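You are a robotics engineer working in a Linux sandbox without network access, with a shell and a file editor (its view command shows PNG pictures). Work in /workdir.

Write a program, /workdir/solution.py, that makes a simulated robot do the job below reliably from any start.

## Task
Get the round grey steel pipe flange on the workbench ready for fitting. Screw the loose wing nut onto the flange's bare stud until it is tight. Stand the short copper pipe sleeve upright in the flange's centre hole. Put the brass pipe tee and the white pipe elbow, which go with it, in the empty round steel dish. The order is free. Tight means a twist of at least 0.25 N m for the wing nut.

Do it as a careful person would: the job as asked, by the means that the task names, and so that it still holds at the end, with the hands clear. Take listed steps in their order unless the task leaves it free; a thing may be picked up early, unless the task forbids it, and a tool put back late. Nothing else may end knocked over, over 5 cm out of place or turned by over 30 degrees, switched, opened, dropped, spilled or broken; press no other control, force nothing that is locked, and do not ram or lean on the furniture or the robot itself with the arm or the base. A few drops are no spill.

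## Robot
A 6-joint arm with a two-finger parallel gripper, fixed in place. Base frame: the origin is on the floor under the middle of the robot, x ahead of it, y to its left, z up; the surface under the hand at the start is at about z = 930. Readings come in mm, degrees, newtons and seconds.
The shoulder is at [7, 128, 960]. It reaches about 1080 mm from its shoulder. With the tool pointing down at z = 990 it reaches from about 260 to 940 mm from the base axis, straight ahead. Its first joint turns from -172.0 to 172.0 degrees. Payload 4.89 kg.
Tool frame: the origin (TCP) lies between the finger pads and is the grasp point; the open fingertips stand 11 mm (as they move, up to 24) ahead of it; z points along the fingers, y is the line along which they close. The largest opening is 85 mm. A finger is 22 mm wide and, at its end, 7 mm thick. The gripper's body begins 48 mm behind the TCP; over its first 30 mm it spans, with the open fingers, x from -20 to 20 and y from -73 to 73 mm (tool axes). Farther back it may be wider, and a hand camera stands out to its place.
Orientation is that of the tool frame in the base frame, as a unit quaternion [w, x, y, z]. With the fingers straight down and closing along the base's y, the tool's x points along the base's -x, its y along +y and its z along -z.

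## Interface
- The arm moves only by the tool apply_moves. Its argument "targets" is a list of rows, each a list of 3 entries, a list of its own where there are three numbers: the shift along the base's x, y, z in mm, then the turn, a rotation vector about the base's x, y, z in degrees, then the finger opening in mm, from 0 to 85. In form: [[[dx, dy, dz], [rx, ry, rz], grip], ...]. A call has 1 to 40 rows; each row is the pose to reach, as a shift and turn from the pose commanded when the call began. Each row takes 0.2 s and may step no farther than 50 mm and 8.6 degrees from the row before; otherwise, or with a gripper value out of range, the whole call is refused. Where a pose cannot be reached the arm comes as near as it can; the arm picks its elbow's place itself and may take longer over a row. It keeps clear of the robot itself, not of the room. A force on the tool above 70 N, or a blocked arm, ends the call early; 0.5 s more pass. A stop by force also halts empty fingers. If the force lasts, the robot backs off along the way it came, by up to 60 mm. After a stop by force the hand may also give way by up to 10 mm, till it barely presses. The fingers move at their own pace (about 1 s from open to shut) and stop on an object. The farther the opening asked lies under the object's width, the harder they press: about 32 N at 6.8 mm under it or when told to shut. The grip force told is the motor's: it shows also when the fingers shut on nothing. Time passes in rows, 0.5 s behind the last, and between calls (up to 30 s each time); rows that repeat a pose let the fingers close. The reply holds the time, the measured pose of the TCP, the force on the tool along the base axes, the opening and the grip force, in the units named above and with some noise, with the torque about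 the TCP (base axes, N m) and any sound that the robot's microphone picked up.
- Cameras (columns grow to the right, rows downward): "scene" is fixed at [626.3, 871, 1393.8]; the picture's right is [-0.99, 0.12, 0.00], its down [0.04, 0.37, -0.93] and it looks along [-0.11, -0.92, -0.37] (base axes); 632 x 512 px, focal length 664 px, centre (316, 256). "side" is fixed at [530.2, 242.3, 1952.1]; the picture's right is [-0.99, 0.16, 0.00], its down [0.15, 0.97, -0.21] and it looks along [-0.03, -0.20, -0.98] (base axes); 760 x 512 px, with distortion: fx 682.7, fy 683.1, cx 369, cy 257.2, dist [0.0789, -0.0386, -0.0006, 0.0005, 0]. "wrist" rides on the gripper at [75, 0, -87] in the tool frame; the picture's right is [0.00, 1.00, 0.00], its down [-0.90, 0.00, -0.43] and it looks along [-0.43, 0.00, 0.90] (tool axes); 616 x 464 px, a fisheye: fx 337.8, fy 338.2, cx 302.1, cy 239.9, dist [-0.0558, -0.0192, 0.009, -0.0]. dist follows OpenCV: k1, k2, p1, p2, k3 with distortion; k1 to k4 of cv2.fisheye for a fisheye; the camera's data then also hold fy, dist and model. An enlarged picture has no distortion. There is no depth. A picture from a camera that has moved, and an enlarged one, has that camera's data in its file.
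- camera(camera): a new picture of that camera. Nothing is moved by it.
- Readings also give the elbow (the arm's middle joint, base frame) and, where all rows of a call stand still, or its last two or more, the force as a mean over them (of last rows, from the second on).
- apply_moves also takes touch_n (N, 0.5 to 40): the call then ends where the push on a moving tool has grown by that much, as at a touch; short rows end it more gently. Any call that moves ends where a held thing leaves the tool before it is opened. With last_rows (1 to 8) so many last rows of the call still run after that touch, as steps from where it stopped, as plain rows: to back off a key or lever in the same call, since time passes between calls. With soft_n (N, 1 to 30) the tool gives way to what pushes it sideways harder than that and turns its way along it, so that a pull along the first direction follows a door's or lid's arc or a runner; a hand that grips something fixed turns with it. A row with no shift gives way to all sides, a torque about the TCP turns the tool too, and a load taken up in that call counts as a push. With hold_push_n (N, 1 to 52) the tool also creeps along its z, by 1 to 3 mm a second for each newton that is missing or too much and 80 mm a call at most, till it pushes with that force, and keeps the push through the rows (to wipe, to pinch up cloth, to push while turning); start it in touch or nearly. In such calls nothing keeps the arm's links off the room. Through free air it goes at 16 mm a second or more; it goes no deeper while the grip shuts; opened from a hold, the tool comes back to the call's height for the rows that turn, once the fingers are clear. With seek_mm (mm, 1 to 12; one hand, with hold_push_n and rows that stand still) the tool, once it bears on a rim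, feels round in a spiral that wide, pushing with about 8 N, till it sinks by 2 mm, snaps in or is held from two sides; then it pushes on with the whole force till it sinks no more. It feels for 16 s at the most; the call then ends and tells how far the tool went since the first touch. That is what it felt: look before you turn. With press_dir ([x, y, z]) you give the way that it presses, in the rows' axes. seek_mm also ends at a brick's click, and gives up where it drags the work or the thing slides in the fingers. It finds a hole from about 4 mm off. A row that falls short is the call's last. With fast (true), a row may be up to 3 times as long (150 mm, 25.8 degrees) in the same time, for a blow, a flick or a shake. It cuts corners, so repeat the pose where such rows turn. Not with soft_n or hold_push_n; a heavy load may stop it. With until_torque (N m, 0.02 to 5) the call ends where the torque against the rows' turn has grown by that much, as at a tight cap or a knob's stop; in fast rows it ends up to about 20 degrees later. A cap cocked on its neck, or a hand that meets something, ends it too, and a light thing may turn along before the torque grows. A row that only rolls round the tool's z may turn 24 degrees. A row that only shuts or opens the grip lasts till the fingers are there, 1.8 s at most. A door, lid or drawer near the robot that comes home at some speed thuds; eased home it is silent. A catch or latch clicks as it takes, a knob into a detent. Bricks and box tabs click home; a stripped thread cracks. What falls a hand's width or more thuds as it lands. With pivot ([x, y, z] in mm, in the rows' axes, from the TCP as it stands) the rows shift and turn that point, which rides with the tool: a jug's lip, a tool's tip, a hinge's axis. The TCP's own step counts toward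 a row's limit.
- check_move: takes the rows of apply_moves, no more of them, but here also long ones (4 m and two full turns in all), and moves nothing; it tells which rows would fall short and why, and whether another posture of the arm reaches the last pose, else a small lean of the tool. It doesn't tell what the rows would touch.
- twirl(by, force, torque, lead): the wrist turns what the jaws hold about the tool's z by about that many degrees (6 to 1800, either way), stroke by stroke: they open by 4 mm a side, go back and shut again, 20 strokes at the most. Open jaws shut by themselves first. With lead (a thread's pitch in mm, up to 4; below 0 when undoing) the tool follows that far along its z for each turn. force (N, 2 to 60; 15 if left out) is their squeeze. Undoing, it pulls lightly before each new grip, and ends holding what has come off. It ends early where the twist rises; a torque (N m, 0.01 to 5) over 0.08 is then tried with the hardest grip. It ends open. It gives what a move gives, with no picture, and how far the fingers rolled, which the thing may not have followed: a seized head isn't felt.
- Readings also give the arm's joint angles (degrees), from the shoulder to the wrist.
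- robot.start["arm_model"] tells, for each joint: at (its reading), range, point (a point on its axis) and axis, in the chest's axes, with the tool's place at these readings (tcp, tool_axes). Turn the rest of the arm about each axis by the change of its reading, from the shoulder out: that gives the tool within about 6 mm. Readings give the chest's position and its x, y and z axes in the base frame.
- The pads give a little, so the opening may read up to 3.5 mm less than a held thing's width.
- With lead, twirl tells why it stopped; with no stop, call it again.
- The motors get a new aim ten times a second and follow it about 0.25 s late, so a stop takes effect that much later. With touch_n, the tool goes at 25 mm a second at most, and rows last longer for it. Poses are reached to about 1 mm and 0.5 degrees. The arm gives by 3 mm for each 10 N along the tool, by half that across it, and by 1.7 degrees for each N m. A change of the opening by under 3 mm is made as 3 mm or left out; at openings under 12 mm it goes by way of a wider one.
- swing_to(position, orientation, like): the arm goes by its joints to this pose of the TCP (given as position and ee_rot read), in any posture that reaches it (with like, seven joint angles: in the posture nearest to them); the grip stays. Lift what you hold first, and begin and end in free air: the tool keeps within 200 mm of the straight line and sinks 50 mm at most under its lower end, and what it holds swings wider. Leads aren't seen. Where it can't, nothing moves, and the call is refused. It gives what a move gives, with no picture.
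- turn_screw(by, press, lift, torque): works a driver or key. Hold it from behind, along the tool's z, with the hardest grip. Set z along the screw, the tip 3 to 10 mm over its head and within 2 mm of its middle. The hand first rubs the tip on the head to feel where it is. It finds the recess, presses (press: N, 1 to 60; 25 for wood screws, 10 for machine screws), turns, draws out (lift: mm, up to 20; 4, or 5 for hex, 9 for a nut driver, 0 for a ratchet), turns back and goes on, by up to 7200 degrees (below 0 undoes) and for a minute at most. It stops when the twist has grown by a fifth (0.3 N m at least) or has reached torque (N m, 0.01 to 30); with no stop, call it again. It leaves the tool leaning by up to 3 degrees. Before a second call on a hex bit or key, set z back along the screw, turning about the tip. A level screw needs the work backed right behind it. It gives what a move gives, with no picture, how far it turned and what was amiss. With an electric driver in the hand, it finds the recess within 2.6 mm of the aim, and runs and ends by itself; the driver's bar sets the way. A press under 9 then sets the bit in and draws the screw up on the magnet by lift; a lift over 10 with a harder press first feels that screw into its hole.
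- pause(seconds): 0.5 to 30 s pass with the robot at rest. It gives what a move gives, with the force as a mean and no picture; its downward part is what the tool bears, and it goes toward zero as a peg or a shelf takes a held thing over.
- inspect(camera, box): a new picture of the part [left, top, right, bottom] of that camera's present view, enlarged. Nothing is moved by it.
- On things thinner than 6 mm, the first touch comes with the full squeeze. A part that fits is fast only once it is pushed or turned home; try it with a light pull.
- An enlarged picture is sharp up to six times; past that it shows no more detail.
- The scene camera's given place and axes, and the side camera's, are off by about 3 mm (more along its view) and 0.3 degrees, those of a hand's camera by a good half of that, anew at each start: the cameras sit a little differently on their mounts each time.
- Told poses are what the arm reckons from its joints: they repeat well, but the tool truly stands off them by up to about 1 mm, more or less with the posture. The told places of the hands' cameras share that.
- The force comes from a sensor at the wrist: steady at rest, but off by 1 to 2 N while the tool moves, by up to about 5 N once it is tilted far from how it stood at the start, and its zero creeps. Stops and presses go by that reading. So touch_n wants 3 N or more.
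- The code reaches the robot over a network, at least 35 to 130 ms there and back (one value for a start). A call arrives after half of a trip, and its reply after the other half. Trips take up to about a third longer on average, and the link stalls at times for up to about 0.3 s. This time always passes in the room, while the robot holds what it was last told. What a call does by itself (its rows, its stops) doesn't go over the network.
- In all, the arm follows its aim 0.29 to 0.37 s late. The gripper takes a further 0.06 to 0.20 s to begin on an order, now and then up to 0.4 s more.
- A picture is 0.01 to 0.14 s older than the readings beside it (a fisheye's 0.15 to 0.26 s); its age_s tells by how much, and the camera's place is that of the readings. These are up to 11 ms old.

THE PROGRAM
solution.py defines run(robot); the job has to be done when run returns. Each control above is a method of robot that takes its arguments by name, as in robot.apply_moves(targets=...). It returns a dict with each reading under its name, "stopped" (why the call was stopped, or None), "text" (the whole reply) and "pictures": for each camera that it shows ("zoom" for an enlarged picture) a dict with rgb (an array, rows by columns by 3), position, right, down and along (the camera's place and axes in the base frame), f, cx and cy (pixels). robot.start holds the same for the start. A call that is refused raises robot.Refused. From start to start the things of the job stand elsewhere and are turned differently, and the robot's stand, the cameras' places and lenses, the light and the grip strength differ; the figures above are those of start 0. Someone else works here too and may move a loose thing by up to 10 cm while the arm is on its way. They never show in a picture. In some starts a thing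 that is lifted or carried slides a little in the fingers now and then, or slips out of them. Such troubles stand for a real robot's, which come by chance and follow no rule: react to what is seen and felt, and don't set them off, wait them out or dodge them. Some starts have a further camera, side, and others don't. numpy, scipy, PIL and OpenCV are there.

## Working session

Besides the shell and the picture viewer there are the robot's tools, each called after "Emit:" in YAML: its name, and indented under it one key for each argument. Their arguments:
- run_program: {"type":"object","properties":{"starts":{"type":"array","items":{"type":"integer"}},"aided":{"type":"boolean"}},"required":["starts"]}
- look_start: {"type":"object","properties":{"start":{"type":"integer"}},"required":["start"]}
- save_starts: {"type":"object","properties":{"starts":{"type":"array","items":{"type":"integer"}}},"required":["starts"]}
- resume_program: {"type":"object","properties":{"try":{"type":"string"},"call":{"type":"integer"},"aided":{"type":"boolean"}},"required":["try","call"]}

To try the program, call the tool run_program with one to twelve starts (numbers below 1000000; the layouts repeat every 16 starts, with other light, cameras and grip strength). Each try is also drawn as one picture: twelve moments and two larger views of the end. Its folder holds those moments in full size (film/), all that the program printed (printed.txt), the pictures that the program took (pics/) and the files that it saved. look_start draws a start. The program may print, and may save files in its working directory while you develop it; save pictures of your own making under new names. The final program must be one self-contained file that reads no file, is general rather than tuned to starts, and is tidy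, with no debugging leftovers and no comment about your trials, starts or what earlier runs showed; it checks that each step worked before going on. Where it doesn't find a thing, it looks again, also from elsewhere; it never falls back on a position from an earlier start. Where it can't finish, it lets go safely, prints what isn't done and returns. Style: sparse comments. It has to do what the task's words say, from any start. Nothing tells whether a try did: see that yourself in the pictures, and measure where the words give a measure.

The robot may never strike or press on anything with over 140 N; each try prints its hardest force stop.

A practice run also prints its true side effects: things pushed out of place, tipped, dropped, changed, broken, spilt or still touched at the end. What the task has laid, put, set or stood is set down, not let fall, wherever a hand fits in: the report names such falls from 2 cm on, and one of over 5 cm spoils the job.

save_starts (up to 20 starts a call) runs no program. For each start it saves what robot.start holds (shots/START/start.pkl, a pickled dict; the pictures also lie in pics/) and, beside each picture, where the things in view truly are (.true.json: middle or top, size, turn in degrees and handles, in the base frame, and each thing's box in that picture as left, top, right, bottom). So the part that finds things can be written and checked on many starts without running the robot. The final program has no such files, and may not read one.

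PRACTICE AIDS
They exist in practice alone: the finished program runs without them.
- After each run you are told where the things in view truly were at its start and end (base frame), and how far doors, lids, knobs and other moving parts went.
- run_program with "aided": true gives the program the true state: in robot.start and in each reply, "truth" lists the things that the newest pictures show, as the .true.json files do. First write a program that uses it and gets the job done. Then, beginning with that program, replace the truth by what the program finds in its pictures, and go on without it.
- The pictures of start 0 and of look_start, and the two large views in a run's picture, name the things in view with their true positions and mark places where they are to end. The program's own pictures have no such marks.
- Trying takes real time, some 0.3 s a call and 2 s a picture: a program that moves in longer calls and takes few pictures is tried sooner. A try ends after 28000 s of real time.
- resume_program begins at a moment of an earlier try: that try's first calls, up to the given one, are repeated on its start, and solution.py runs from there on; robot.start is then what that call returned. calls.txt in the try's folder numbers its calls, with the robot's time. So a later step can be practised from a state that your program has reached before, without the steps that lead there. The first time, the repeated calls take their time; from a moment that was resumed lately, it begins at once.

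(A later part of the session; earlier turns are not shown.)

```bash
cd /workdir && ls && ls runs | tail -20 && wc -l dev/*.py && cat dev/build.sh && cat dev/a_geom.py dev/b_vision.py
```

```text
dev
pics
runs
shots
solution.py
start0
t_list.py
t_mont.py
v
017_start0
017_start1
017_start2
017_start4
018_start1
018_start10
018_start5
018_start6
018_start7
018_start9
019_start5
019_start6
020_start5
020_start6
021_start0
021_start5
021_start6
022_start0
022_start5
022_start6
  183 dev/a_geom.py
  256 dev/b_vision.py
   96 dev/base.py
   95 dev/c_arm.py
  586 dev/d_job.py
  104 dev/motion.py
   14 dev/mz.py
   19 dev/proj.py
   45 dev/t_cal.py
   54 dev/t_cal2.py
   22 dev/t_cand.py
   32 dev/t_col.py
   30 dev/t_hull.py
   17 dev/t_lamp.py
   10 dev/t_match.py
    5 dev/t_post.py
   16 dev/t_space.py
   19 dev/tv.py
   22 dev/util.py
   72 dev/z_debug.py
   35 dev/z_test.py
 1732 total
#!/bin/sh
cd /workdir; cat dev/a_geom.py dev/b_vision.py dev/c_arm.py dev/d_job.py > solution.py
for f in "$@"; do cat dev/z_$f.py >> solution.py; done
python -c "import ast;ast.parse(open('solution.py').read())"; wc -l solution.py
"""Fit a wing nut and a copper sleeve to a pipe flange, and put a tee and an elbow in the dish.

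Parts are found in the wrist camera: colour proposes places, and a 3D outline fitted to an
enlarged picture confirms them. Units are mm, degrees and newtons, in the base frame.
"""
from collections import namedtuple
from itertools import product

import cv2
import numpy as np
from scipy import ndimage, optimize
from scipy.spatial.transform import Rotation

BENCH = 930.0
X, Y, UP = np.eye(3)

Pose = namedtuple("Pose", "pos rot score", defaults=[0.0])


class Setback(Exception):
    """A step did not work out and has to be tried afresh."""


def turn(vector):
    return Rotation.from_rotvec(np.asarray(vector, float), degrees=True).as_matrix()


def heading(angle):
    return np.array([np.cos(np.radians(angle)), np.sin(np.radians(angle)), 0.0])


def bearing(v):
    return np.degrees(np.arctan2(v[1], v[0]))


def wrap(angle, period=360.0):
    return (angle + period / 2) % period - period / 2


def unit(v):
    return v / (np.linalg.norm(v, axis=-1, keepdims=True) + 1e-12)


def apart(p, q):
    return np.linalg.norm(np.asarray(p)[..., :2] - np.asarray(q)[..., :2], axis=-1)


def at(p, z):
    return np.array([p[0], p[1], z], float)


def ramp(value, zero, one):
    return np.clip((value - zero) / (one - zero), 0.0, 1.0)


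# Shapes

def segment(p, q):
    n = max(2, int(np.linalg.norm(q - p) / 1.2))
    return np.c_[p + np.outer((np.arange(n) + 0.5) / n, q - p), np.tile(unit(q - p), (n, 1))]


def circle(centre, r, axis=UP):
    u = unit(np.cross(axis, [0.3, 0.5, 0.8]))
    v = np.cross(axis, u)
    a = np.linspace(0, 2 * np.pi, int(min(5 * r, 90)), endpoint=False)[:, None]
    return np.c_[centre + r * (np.cos(a) * u + np.sin(a) * v), np.cos(a) * v - np.sin(a) * u]


class Tube:
    def __init__(self, a, b, r, bore=0.0, rims=(0, 1)):
        self.a, self.b, self.r, self.bore = np.array(a, float), np.array(b, float), r, bore
        self.axis, self.length = unit(self.b - self.a), np.linalg.norm(self.b - self.a)
        self.rims = [circle((self.a, self.b)[k], s, self.axis) for k in rims for s in (r, bore) if s]
        self.skin = np.concatenate([circle(p, r, self.axis)[::4, :3] for p in np.linspace(self.a, self.b, 4)])

    def distance(self, P):
        d = P - self.a
        t = d @ self.axis
        rho = np.sqrt(np.maximum((d * d).sum(-1) - t * t, 0))
        wall = np.maximum(rho - self.r, self.bore - rho) if self.bore else rho - self.r
        return np.maximum(wall, np.maximum(-t, t - self.length))

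    def edges(self, eye):
        d = eye - self.a
        d = d - (d @ self.axis) * self.axis
        cos = self.r / (np.linalg.norm(d) + 1e-9)
        if cos > 0.5:
            return self.rims
        sides = [self.r * (cos * unit(d) + s * np.sqrt(1 - cos ** 2) * np.cross(self.axis, unit(d))) for s in (-1, 1)]
        return self.rims + [segment(self.a + s, self.b + s) for s in sides]


class Plate:
    """A convex outline in the x-z plane, with a thickness along y."""

    def __init__(self, outline, thickness):
        self.corners, self.half = np.array([[x, 0.0, z] for x, z in outline]), thickness / 2
        pairs = list(zip(self.corners, np.roll(self.corners, 1, 0)))
        normals = np.array([unit(np.cross(q - p, Y)) for p, q in pairs])
        self.normals = normals * np.sign(((self.corners - self.corners.mean(0)) * normals).sum(1))[:, None]
        self.lines = [segment(p + s * Y, q + s * Y) for p, q in pairs for s in (-self.half, self.half)]
        self.lines += [segment(p - self.half * Y, p + self.half * Y) for p in self.corners]
        self.skin = np.concatenate([np.linspace(p, q, 3, endpoint=False) + s * Y for p, q in pairs for s in (-self.half, self.half)])

    def distance(self, P):
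        sides = (P @ self.normals.T - (self.corners * self.normals).sum(1)).max(-1)
        return np.maximum(sides, np.abs(P[..., 1]) - self.half)

    def edges(self, eye):
        return self.lines


class Bowl:
    def __init__(self, floor, rim, height):
        self.floor, self.rim, self.height = floor, rim, height
        self.lines = [circle(2 * UP, floor), circle(height * UP, rim)]
        self.skin = np.concatenate(self.lines + [circle(0 * UP, floor)])[::4, :3]

    def distance(self, P):
        slope = (self.rim - self.floor) / self.height
        wall = np.hypot(P[..., 0], P[..., 1]) - self.floor - slope * (P[..., 2] - 2)
        return np.maximum(np.abs(wall - 1) / np.hypot(1, slope) - 0.8, P[..., 2] - self.height)

    def edges(self, eye):
        return self.lines


class Shape:
    """Solids, marks on them, and the ways to rest on a flat top as (tilt, period of the yaw)."""

    def __init__(self, solids, rests, marks=()):
        self.solids, self.marks = solids, list(marks)
        self.rests = [(turn(tilt), period) for tilt, period in rests]
        self.skin = np.concatenate([s.skin for s in solids])
        self.radius = np.hypot(self.skin[:, 0], self.skin[:, 1]).max()

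    def distance(self, P):
        return np.min([s.distance(P) for s in self.solids], 0)

    def seen(self, P, eye):
        rays = P[:, None] + unit(eye - P)[:, None] * np.array([0, 1, 2, 3, 4.5, 6, 8, 10, 13, 16, 20, 25.0])[:, None]
        return self.distance(rays).min(1) > -0.3

    def outline(self, eye):
        E = np.concatenate(self.marks + [e for s in self.solids for e in s.edges(eye)])
        return E[self.seen(E[:, :3], eye)]

    def depth(self, rot):
        return -(self.skin @ rot[2]).min()

    def period(self, rot):
        return max(self.rests, key=lambda rest: rest[0][2] @ rot[2])[1]


def nut_solids(x, z):
    wing = [(7, 4.6), (19.9, 8.8), (19.9, 20.2), (12.9, 20.2), (7, 9.8)]
    hub = Tube([x, 0, z], [x, 0, z + HUB_HEIGHT], 8.8, 4.6)
    return [hub] + [Plate([(x + s * r, z + h) for r, h in wing], 3.8) for s in (-1, 1)]


def elbow_solids():
    bend = [11.5 * (X + Y - heading(a)) - 12 * (X + Y) for a in (0, 30, 60, 90)]
    solids = [Tube(p, q, 8.6, rims=()) for p, q in zip(bend, bend[1:])]
    for along, beside in ((X, Y), (Y, X)):
        start, cuff, end = (t * along - 12 * beside for t in (-0.5, 15.5, 24.5))
        solids += [Tube(start, cuff, 8.6, rims=()), Tube(cuff, end, 10.2)]
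    return solids


FLANGE_TOP, STUD_TOP, STUD_OFFSET, HUB_HEIGHT, SLEEVE_HEIGHT = 15.0, 40.0, 36.0, 11.8, 21.0
UPRIGHT = [0, 0, 0]
SHAPES = {
    "flange": Shape([Tube([0, 0, 0], FLANGE_TOP * UP, 59.8, 16.7, rims=(1,)), *nut_solids(STUD_OFFSET, FLANGE_TOP),
                     *(Tube([x, 0, FLANGE_TOP], [x, 0, STUD_TOP], 3.7) for x in (-STUD_OFFSET, STUD_OFFSET))],
                    [(UPRIGHT, 360)], [circle(FLANGE_TOP * UP, r) for r in (27.6, 46.6, 52.4)]),
    "dish": Shape([Bowl(38.0, 50.8, 31.3)], [(UPRIGHT, 1)]),
    "nut": Shape(nut_solids(0, 0), [(UPRIGHT, 180), ([90, 0, 0], 360), ([123, 0, 0], 360)]),
    "sleeve": Shape([Tube([0, 0, -SLEEVE_HEIGHT / 2], [0, 0, SLEEVE_HEIGHT / 2], 8.0, 6.3)], [(UPRIGHT, 1), ([90, 0, 0], 180)]),
    "tee": Shape([Tube([-19.5, 0, 0], [19.5, 0, 0], 7.9), Tube([0, 0, 0], [0, 19.3, 0], 7.9, rims=(1,))],
                 [(UPRIGHT, 360), ([0, 90, 0], 360), ([-90, 0, 0], 180)]),
    "elbow": Shape(elbow_solids(), [(UPRIGHT, 360)]),
}


# Pictures

AREA, CELL = np.array([[240.0, -400.0], [1120.0, 880.0]]), 8.0
# Height to look at, radius of the colour patch, and radii of the rings that show from above.
CUES = {"flange": (15, 55, (16.7, 59.8)), "dish": (31, 48, (50.8,)), "nut": (12, 10, (4.6, 8.8)),
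        "sleeve": (12, 10, ()), "tee": (10, 16, ()), "elbow": (12, 24, ())}


def project(pic, P):
    d = np.asarray(P, float) - pic["position"]
    x, y, z = d @ pic["right"], d @ pic["down"], d @ pic["along"]
    if pic.get("model") == "fisheye":
        r = np.hypot(x, y) + 1e-9
        t = np.minimum(np.arctan2(r, z), 1.4)
        scale = t * np.polyval([*pic["dist"][::-1], 1.0], t * t) / r
    else:
        scale = 1 / np.maximum(z, 1e-3)
    return np.stack([pic["f"] * x * scale + pic["cx"], pic.get("fy", pic["f"]) * y * scale + pic["cy"]], -1)


def sample(image, uv, border=cv2.BORDER_REPLICATE):
    return cv2.remap(image, uv.astype(np.float32), None, cv2.INTER_LINEAR, borderMode=border)


def tone(rgb):
    """Redness, yellowness and brightness, as logarithms."""
    L = np.log(cv2.GaussianBlur(rgb.astype(np.float32), (0, 0), 0.7) + 4)
    return np.stack([L[..., 0] - L[..., 1], L[..., 1] - L[..., 2], L.mean(-1)], -1)


def likeness(name, tones):
    """How well tones, taken relative to the bench's, suit a thing."""
    red, yellow, light = np.moveaxis(tones, -1, 0)
    if name == "sleeve":
        return ramp(red, 0.1, 0.25) * ramp(red, 0.9, 0.7) * ramp(light, 0.3, -0.1) * ramp(yellow, -0.15, 0.0)
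    if name == "tee":
        return ramp(yellow - red, 0.1, 0.28) * ramp(red, 0.35, 0.25)
    if name == "elbow":
        return ramp(light, 0.25, 0.55) * ramp(yellow, -0.04, -0.12)
    if name == "post":
        return ramp(red - 0.5 * yellow, 0.025, 0.065) * ramp(red, 0.35, 0.25) * ramp(yellow, -0.14, -0.08)
    if name == "bench":
        return ramp(np.abs(red - 0.45 * yellow), 0.09, 0.05) * ramp(np.abs(yellow), 0.2, 0.14) * ramp(np.abs(light + 0.25), 0.8, 0.6)
    return ramp(red + yellow, -0.08, -0.24) * ramp(light, -0.9, -0.4) * ramp(light, 1.0, 0.7)


def edge_field(rgb, faint, blur):
    """Edge directions as doubled-angle vectors, of unit length wherever the edge is distinct."""
    L = cv2.GaussianBlur(np.log(rgb.astype(np.float32) + 20), (0, 0), 0.7)
    gx, gy = cv2.Scharr(L, -1, 1, 0) / 32, cv2.Scharr(L, -1, 0, 1) / 32
    xx, yy, xy = (gx * gx).mean(-1), (gy * gy).mean(-1), (gx * gy).mean(-1)
    return cv2.GaussianBlur(np.stack([xx - yy, 2 * xy], -1) / (xx + yy + float(faint) ** 2)[..., None], (0, 0), blur)


def facing(pic, centre, half, pixel):
    """The picture redrawn for a pinhole camera that faces centre, at pixel mm a pixel."""
    distance, n = np.linalg.norm(centre - pic["position"]), int(half / pixel)
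    along = unit(centre - pic["position"])
    right = unit(np.cross(pic["down"], along))
    view = dict(position=pic["position"], right=right, down=np.cross(along, right), along=along, f=distance / pixel, cx=n, cy=n)
    steps = np.arange(-n, n + 1)[:, None] * pixel
    source = cv2.GaussianBlur(pic["rgb"].astype(np.float32), (0, 0), max(0.3, 0.4 * pic["f"] / view["f"]))
    view["rgb"] = sample(source, project(pic, centre + steps * right + steps[:, None] * view["down"]))
    return view


def edge_view(pic, centre, half, pixel, blur):
    """A view that faces centre, and its edges, less those that the picture marks as explained."""
    view = facing(pic, centre, half, pixel)
    field = edge_field(view["rgb"], 0.008 + 0.035 * pixel, blur)
    for outline in pic.get("explained", ()):
        P, along = np.split(outline, 2, 1)
        strokes = project(view, np.stack([P - 1.5 * along, P + 1.5 * along], 1))
        cv2.polylines(field, np.int32(np.round(strokes)), False, (0, 0), round(1.6 / pixel))
    return view, field


def visible(pic, shape, pos, rot, others=()):
    """The part of a shape's outline that neither the fingers nor other things hide, unless that is too little."""
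    outline = shape.outline((pic["position"] - pos) @ rot)
    P = outline[:, :3] @ rot.T + pos
    if pic["obscured"]:
        shown = in_view(pic, P)
        return outline[shown] if shown.mean() > 0.25 else outline
    shown = np.ones(len(P), bool)
    for other, pose in others:
        if apart(pos, pose.pos) < shape.radius + other.radius + 15:
            shown &= other.seen((P - pose.pos) @ pose.rot, (pic["position"] - pose.pos) @ pose.rot)
    return outline[shown] if shown.mean() > 0.5 else outline


def draw(view, outline, pos, rot):
    """Pixels of an outline's points, and the doubled-angle vectors of their normals."""
    P = outline[:, :3] @ rot.T + pos
    uv = project(view, P)
    d = project(view, P + outline[:, 3:] @ rot.T) - uv
    length = np.linalg.norm(d, axis=1, keepdims=True) + 1e-9
    return uv, np.c_[d[:, 1] ** 2 - d[:, 0] ** 2, -2 * d[:, 0] * d[:, 1]] / length / length.mean()


def agreement(view, field, outline, pos, rot):
    uv, normals = draw(view, outline, pos, rot)
    found = np.stack([ndimage.map_coordinates(field[..., k], uv.T[::-1], order=1) for k in (0, 1)], -1)
    return (found * normals).sum(1).mean()


def refine(pics, shape, pose, shifts=(X, Y), turns=(UP,), pixels=(0.5, 0.2), stiffness=0.0):
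    """Shift and turn a pose along and about the given axes till its outline lies on the pictures' edges."""
    shifts, turns = np.reshape(shifts, (-1, 3)), np.reshape(turns, (-1, 3)) * np.degrees(1 / max(shape.radius, 15))
    start = pose
    for pixel in pixels:
        sights = [(*edge_view(pic, pose.pos, shape.radius + 22, pixel, 1.3), visible(pic, shape, pose.pos, pose.rot, pic.get("others", ())))
                  for pic in pics]

        def moved(q, pose=pose):
            return pose.pos + q[:len(shifts)] @ shifts, turn(q[len(shifts):] @ turns) @ pose.rot

        def cost(q, sights=sights):
            pos, rot = moved(q)
            return stiffness * ((pos - start.pos) ** 2).sum() - np.mean([agreement(*sight, pos, rot) for sight in sights])

        n = len(shifts) + len(turns)
        simplex = np.r_[np.zeros((1, n)), 2 * pixel * np.eye(n)]
        best = optimize.minimize(cost, simplex[0], method="Nelder-Mead", options=dict(initial_simplex=simplex, xatol=0.02, fatol=1e-3))
        pose = Pose(*moved(best.x), -best.fun)
    return pose


def refine_distance(pic, shape, pose):
    return refine([pic], shape, pose, (X, Y, 3 * unit(pose.pos - pic["position"])), pixels=(1.0, 0.5, 0.25, 0.2))


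def match(pic, shape, centre, top, reach, rots=None, count=4):
    """The best poses of a shape that rests at height top, within reach of centre."""
    pixel = 0.6 + shape.radius / 150
    if rots is None:
        rots = [turn(yaw * UP) @ rest for rest, period in shape.rests for yaw in np.arange(0, period, 6 if shape.radius > 40 else 9)]
    view, field = edge_view(pic, at(centre, top + 10), shape.radius + 22 + reach, pixel, 1.0)
    n, poses = int(reach / pixel), []
    for rot in rots:
        pos = at(centre, top + shape.depth(rot))
        uv, normals = draw(view, visible(pic, shape, pos, rot), pos, rot)
        stencil = np.zeros((len(field) - 2 * n, len(field) - 2 * n, 2), np.float32)
        cells = np.clip(np.round(uv).astype(int) - n, 0, len(stencil) - 1)
        np.add.at(stencil, (cells[:, 1], cells[:, 0]), normals / len(uv))
        _, score, _, shift = cv2.minMaxLoc(cv2.matchTemplate(field, stencil, cv2.TM_CCORR))
        u, v = (project(view, pos) + shift - n - view["cx"]) / view["f"]
        ray = view["along"] + u * view["right"] + v * view["down"]
        poses.append(Pose(pic["position"] + ray * (pos[2] - pic["position"][2]) / ray[2], rot, score))
    poses.sort(key=lambda p: -p.score)
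    leaders = []
    for pose in poses:
        if len(leaders) < count and all(apart(pose.pos, p.pos) > 4 or np.trace(pose.rot.T @ p.rot) < 2.85 for p in leaders):
            leaders.append(pose)
    return [refine([pic], shape, pose) for pose in leaders]


def match_tumbled(pics, shape, centre, reach):
    """The best poses, by two pictures, of a shape that may lie in any way, on or against other things."""
    rots = [turn(yaw * UP) @ turn(tilt * X) @ turn(spin * UP) for tilt in range(0, 181, 20) for yaw in range(0, 360, 15)
            for spin in np.linspace(0, 360, 1 + int(15 * np.sin(np.radians(tilt))), endpoint=False)]
    poses = []
    for pic in pics:
        known = [(other.outline((pic["position"] - pose.pos) @ pose.rot), pose) for other, pose in pic["others"]]
        explained = [np.c_[E[:, :3] @ pose.rot.T + pose.pos, E[:, 3:] @ pose.rot.T] for E, pose in known]
        for pose in match(dict(pic, explained=explained), shape, centre, BENCH + FLANGE_TOP / 2, reach, rots, 8):
            ray = unit(pose.pos - pic["position"])
            depths = [refine(pics, shape, pose._replace(pos=pose.pos + d * ray), ray, (), [0.7]) for d in range(-28, 15, 7)]
            poses.append(refine(pics, shape, max(depths, key=lambda p: p.score), (X, Y, UP), (X, Y, UP), (0.7, 0.4, 0.2)))
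    return poses


def colour_share(pic, name, pose, wood):
    shape = SHAPES[name]
    skin = shape.skin[shape.seen(shape.skin, (pic["position"] - pose.pos) @ pose.rot)]
    uv = project(pic, 0.9 * skin @ pose.rot.T + pose.pos)
    return likeness(name, sample(tone(pic["rgb"]), uv[None]) - wood).mean()


def in_view(pic, P, spread=53.0):
    """Which points show in a picture, ahead of the fingertips or between wide open fingers."""
    uv, (rows, columns) = project(pic, P), pic["rgb"].shape[:2]
    d = (P - pic["position"]) @ pic["hand"]
    inside = (uv > 8).all(-1) & (uv < [columns - 8, rows - 8]).all(-1) & (unit(P - pic["position"]) @ pic["along"] > np.cos(np.radians(spread)))
    gap = pic.get("open", False) & (np.abs(d[..., 1]) < -0.42 * d[..., 0]) & (d[..., 0] > -1.1 * d[..., 2])
    return inside & (gap | (d[..., 0] > -0.56 * d[..., 2]))


def lattice(step, z):
    return np.stack(np.meshgrid(np.arange(AREA[0, 0], AREA[1, 0], step), np.arange(AREA[0, 1], AREA[1, 1], step), z, indexing="ij"), -1)


def candidates(pic, name, wood, count=3):
    """Likely places of a thing in one picture, as (promise, place)."""
    height, radius, rings = CUES[name]
    step = 1.5
    P = lattice(step, BENCH + height)[:, :, 0]
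    uv = project(pic, P)
    like = likeness(name, sample(tone(pic["rgb"]), uv) - wood).astype(np.float32)
    a = step * np.arange(-int(radius), int(radius) + 1)
    r, angle = np.hypot(a, a[:, None]), np.arctan2(a[:, None], a)
    core, halo = r < radius, (r > 1.2 * radius) & (r < 1.5 * radius)
    promise = cv2.filter2D(like, -1, core / core.sum() - halo / halo.sum())
    field = edge_field(sample(pic["rgb"], uv), 0.03, 0.6)
    for ring in rings:
        weight = np.exp(-((r - ring) / step) ** 2)
        for k, part in enumerate((np.cos(2 * angle), np.sin(2 * angle))):
            promise += cv2.filter2D(field[..., k], -1, 2 * part * weight / weight.sum() / len(rings))
    peaks = (promise == ndimage.maximum_filter(promise, 21)) & in_view(pic, P) & (promise > 0.15)
    return sorted(zip(promise[peaks], P[peaks]), key=lambda c: -c[0])[:count]


def find_post(pic, wood):
    """The foot of the lamp's post, on the side where the forearm passes, or None."""
    P = lattice(2.0, BENCH + 30)[:, :, 0]
    tones = cv2.GaussianBlur(sample(tone(pic["rgb"]), project(pic, P)), (0, 0), 1.5) - wood
    mask = (likeness("post", tones) > 0.5) & in_view(pic, P, 60.0) & (P[..., 1] < pic["position"][1])
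    labels, _ = ndimage.label(ndimage.binary_opening(ndimage.binary_closing(mask, iterations=3), iterations=6))
    sizes = np.bincount(labels[labels > 0], minlength=1)
    if sizes.max() < 400:
        return None
    post = P[labels == sizes.argmax()]
    return post[np.argsort(apart(post, pic["position"]))[:300]].mean(0)


def bare_bench(pic, wood):
    """Where a picture shows the bench's plane, and where it shows bare wood there."""
    P = lattice(2.0, BENCH)[:, :, 0]
    tones = cv2.GaussianBlur(sample(tone(pic["rgb"]), project(pic, P)), (0, 0), 0.8) - wood
    shown = in_view(pic, P)
    wooden = ((likeness("bench", tones) > 0.5) & shown).astype(np.float32)
    usual = cv2.blur(wooden * tones[..., 2], (120, 120)) / (cv2.blur(wooden, (120, 120)) + 1e-3)
    return shown, ndimage.binary_opening(wooden * (tones[..., 2] < usual + 0.3), iterations=4)


def free_space(views, known):
    """Distance to the clutter, on a grid: what the bench could seldom be seen through counts as clutter."""
    P, V = lattice(2.0, BENCH)[:, :, 0], lattice(CELL, BENCH + CELL * np.arange(0.5, 20))
    outline = cv2.convexHull(cv2.findNonZero(np.uint8(sum(np.uint8(bare) for _, _, bare in views) > 1)))
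    bench = ndimage.binary_erosion(cv2.fillConvexPoly(np.zeros(P.shape[:2], np.uint8), outline, 1), iterations=4)
    telling = bench & np.all([apart(P, pose.pos) > SHAPES[name].radius + 20 for name, pose in known.items()], 0)
    seen, through = np.zeros((2, *V.shape[:3]))
    for eye, shown, bare in views:
        foot = eye + (V - eye) * (BENCH - eye[2]) / (V[..., 2:] - eye[2])
        cells = ((foot[..., :2] - AREA[0]) / 2)[..., ::-1].reshape(len(V), -1, 2)
        for count, mask in ((seen, shown & telling), (through, bare)):
            count += sample(mask.astype(np.float32), cells, cv2.BORDER_CONSTANT).reshape(seen.shape)
    solid = (seen > 1.5) & (through < 0.25 * seen)
    solid[..., 0] |= ~bench[::4, ::4]
    for name, pose in known.items():
        solid[apart(V[:, :, 0], pose.pos) < SHAPES[name].radius + 14] = False
    labels, _ = ndimage.label(solid)
    solid &= np.isin(labels, labels[..., :3])
    return CELL * (ndimage.distance_transform_edt(~solid) - 0.5)
```

```bash
cd /workdir && cat dev/c_arm.py
```

```text
# The arm. A place of the hand is (x, y, z, yaw, pitch); the fingers always close level.

BASE = np.array([60.0, 0.0, 960.0])
EASE, GIVE = 25.0, 0.3


def frame(yaw, pitch=0.0):
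    """The tool's axes: pointing down, leant towards the heading yaw by pitch."""
    return turn(yaw * UP) @ turn(-pitch * Y) @ np.diag([-1.0, 1.0, -1.0])


def raised(place, dz):
    return place + [0, 0, dz, 0, 0]


def tip_ahead(width):
    return 57.15 * np.sqrt(1 - (width / 114.3 - 0.108) ** 2) - 33.4


def finger_balls(width):
    """Balls (x, y, z, radius) that fill the fingers, in the tool frame."""
    rows = [(3.5, 3.5, 3.5), (11, 3.5, 3.5), (21, 6.5, 6.5), (33, 8, 8), (45, 13, 11)]
    return np.array([[x * (11 - r), side * (width / 2 + out), tip_ahead(width) - back, r]
                     for back, out, r in rows for x in (-1, 0, 1) for side in (-1, 1)])


def skeleton(place, width):
    """How far the arm is from its limits at a place, and balls that fill hand and forearm."""
    pos, rot = place[:3], frame(*place[3:])
    x, y, z = rot.T
    wrist = pos - 242 * z
    swing = bearing(wrist - BASE) - np.degrees(np.arcsin(min(1.0, 134 / apart(wrist, BASE))))
    normal = heading(swing + 90)
    knuckle = wrist - 100 * unit(np.cross(z, normal))
    forearm, shoulder = knuckle - 127 * normal, BASE + 7 * normal
    span, line = np.linalg.norm(forearm - shoulder), unit(forearm - shoulder)
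    along = np.clip((425 ** 2 - 392 ** 2 + span ** 2) / (2 * span), -425, 425)
    elbow = shoulder + along * line + np.sqrt(425 ** 2 - along ** 2) * np.cross(line, normal)
    roll = np.degrees(np.arctan2(np.cross(normal, y) @ z, normal @ y))
    roll = swing - place[3] + wrap(roll - swing + place[3])
    links = [(elbow, forearm, 46), (forearm - 25 * normal, knuckle, 46), (knuckle, wrist, 44), (wrist - 20 * z, pos - 95 * z, 44),
             (pos - 65 * z - 52 * y, pos - 65 * z + 52 * y, 18), (pos - 104 * z - 40 * x, pos - 104 * z + 80 * x, 24)]
    fingers = finger_balls(width)
    balls = [np.c_[np.linspace(p, q, 7), np.full(7, r)] for p, q, r in links] + [np.c_[fingers[:, :3] @ rot.T + pos, fingers[:, 3]]]
    return min(800 - span, span - 230, 160 - abs(roll), 175 - abs(place[3])), np.concatenate(balls)


def between(a, b, step, angle):
    n = max(1, np.ceil(np.linalg.norm((b - a)[:3]) / step), np.ceil(np.linalg.norm((b - a)[3:]) / angle))
    return list(np.linspace(a, b, int(n) + 1)[1:])


class Arm:
    def __init__(self, robot):
        self.robot, self.now, self.opening = robot, robot.start, 85.0
        self.aim = self.pose

    @property
    def pose(self):
        return Pose(np.array(self.now["position"], float), Rotation.from_quat(np.roll(self.now["ee_rot"], -1)).as_matrix())

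    @property
    def place(self):
        _, y, z = self.aim.rot.T
        middle = bearing(self.aim.pos - BASE) - 15
        yaw = middle + wrap(bearing(y) - 90 - middle)
        return np.r_[self.aim.pos, yaw, np.degrees(np.arcsin(z @ heading(yaw)))]

    def send(self, places, opening=None, **options):
        """Run through places; False if the robot stopped on the way."""
        self.opening = self.opening if opening is None else float(opening)
        for k in range(0, len(places), 40):
            poses = [Pose(p[:3], frame(*p[3:])) for p in places[k:k + 40]]
            rows = [[(p.pos - self.aim.pos).tolist(), Rotation.from_matrix(p.rot @ self.aim.rot.T).as_rotvec(degrees=True).tolist(),
                     self.opening] for p in poses]
            self.now = self.robot.apply_moves(targets=rows, **options)
            pose, self.aim = self.pose, poses[-1]
            if "hold_push_n" in options and "seek_mm" not in options and not self.now["stopped"]:
                self.aim = self.aim._replace(pos=at(self.aim.pos, pose.pos[2] - GIVE * self.now["force"][2]))
            elif self.now["stopped"] or np.linalg.norm(pose.pos - self.aim.pos) > 1.2 or np.abs(pose.rot - self.aim.rot).max() > 0.025:
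                self.aim = pose
            if self.now["stopped"]:
                return False
        return True

    def go(self, *waypoints, step=40.0, angle=8.0, rest=2, **options):
        corners = [self.place, *waypoints]
        places = [p for a, b in zip(corners, corners[1:]) for p in between(a, b, step, angle)]
        return self.send(places + places[-1:] * rest, **options)

    def grip(self, opening):
        self.send([self.place], opening)
        return self.now["grip_width"]
```

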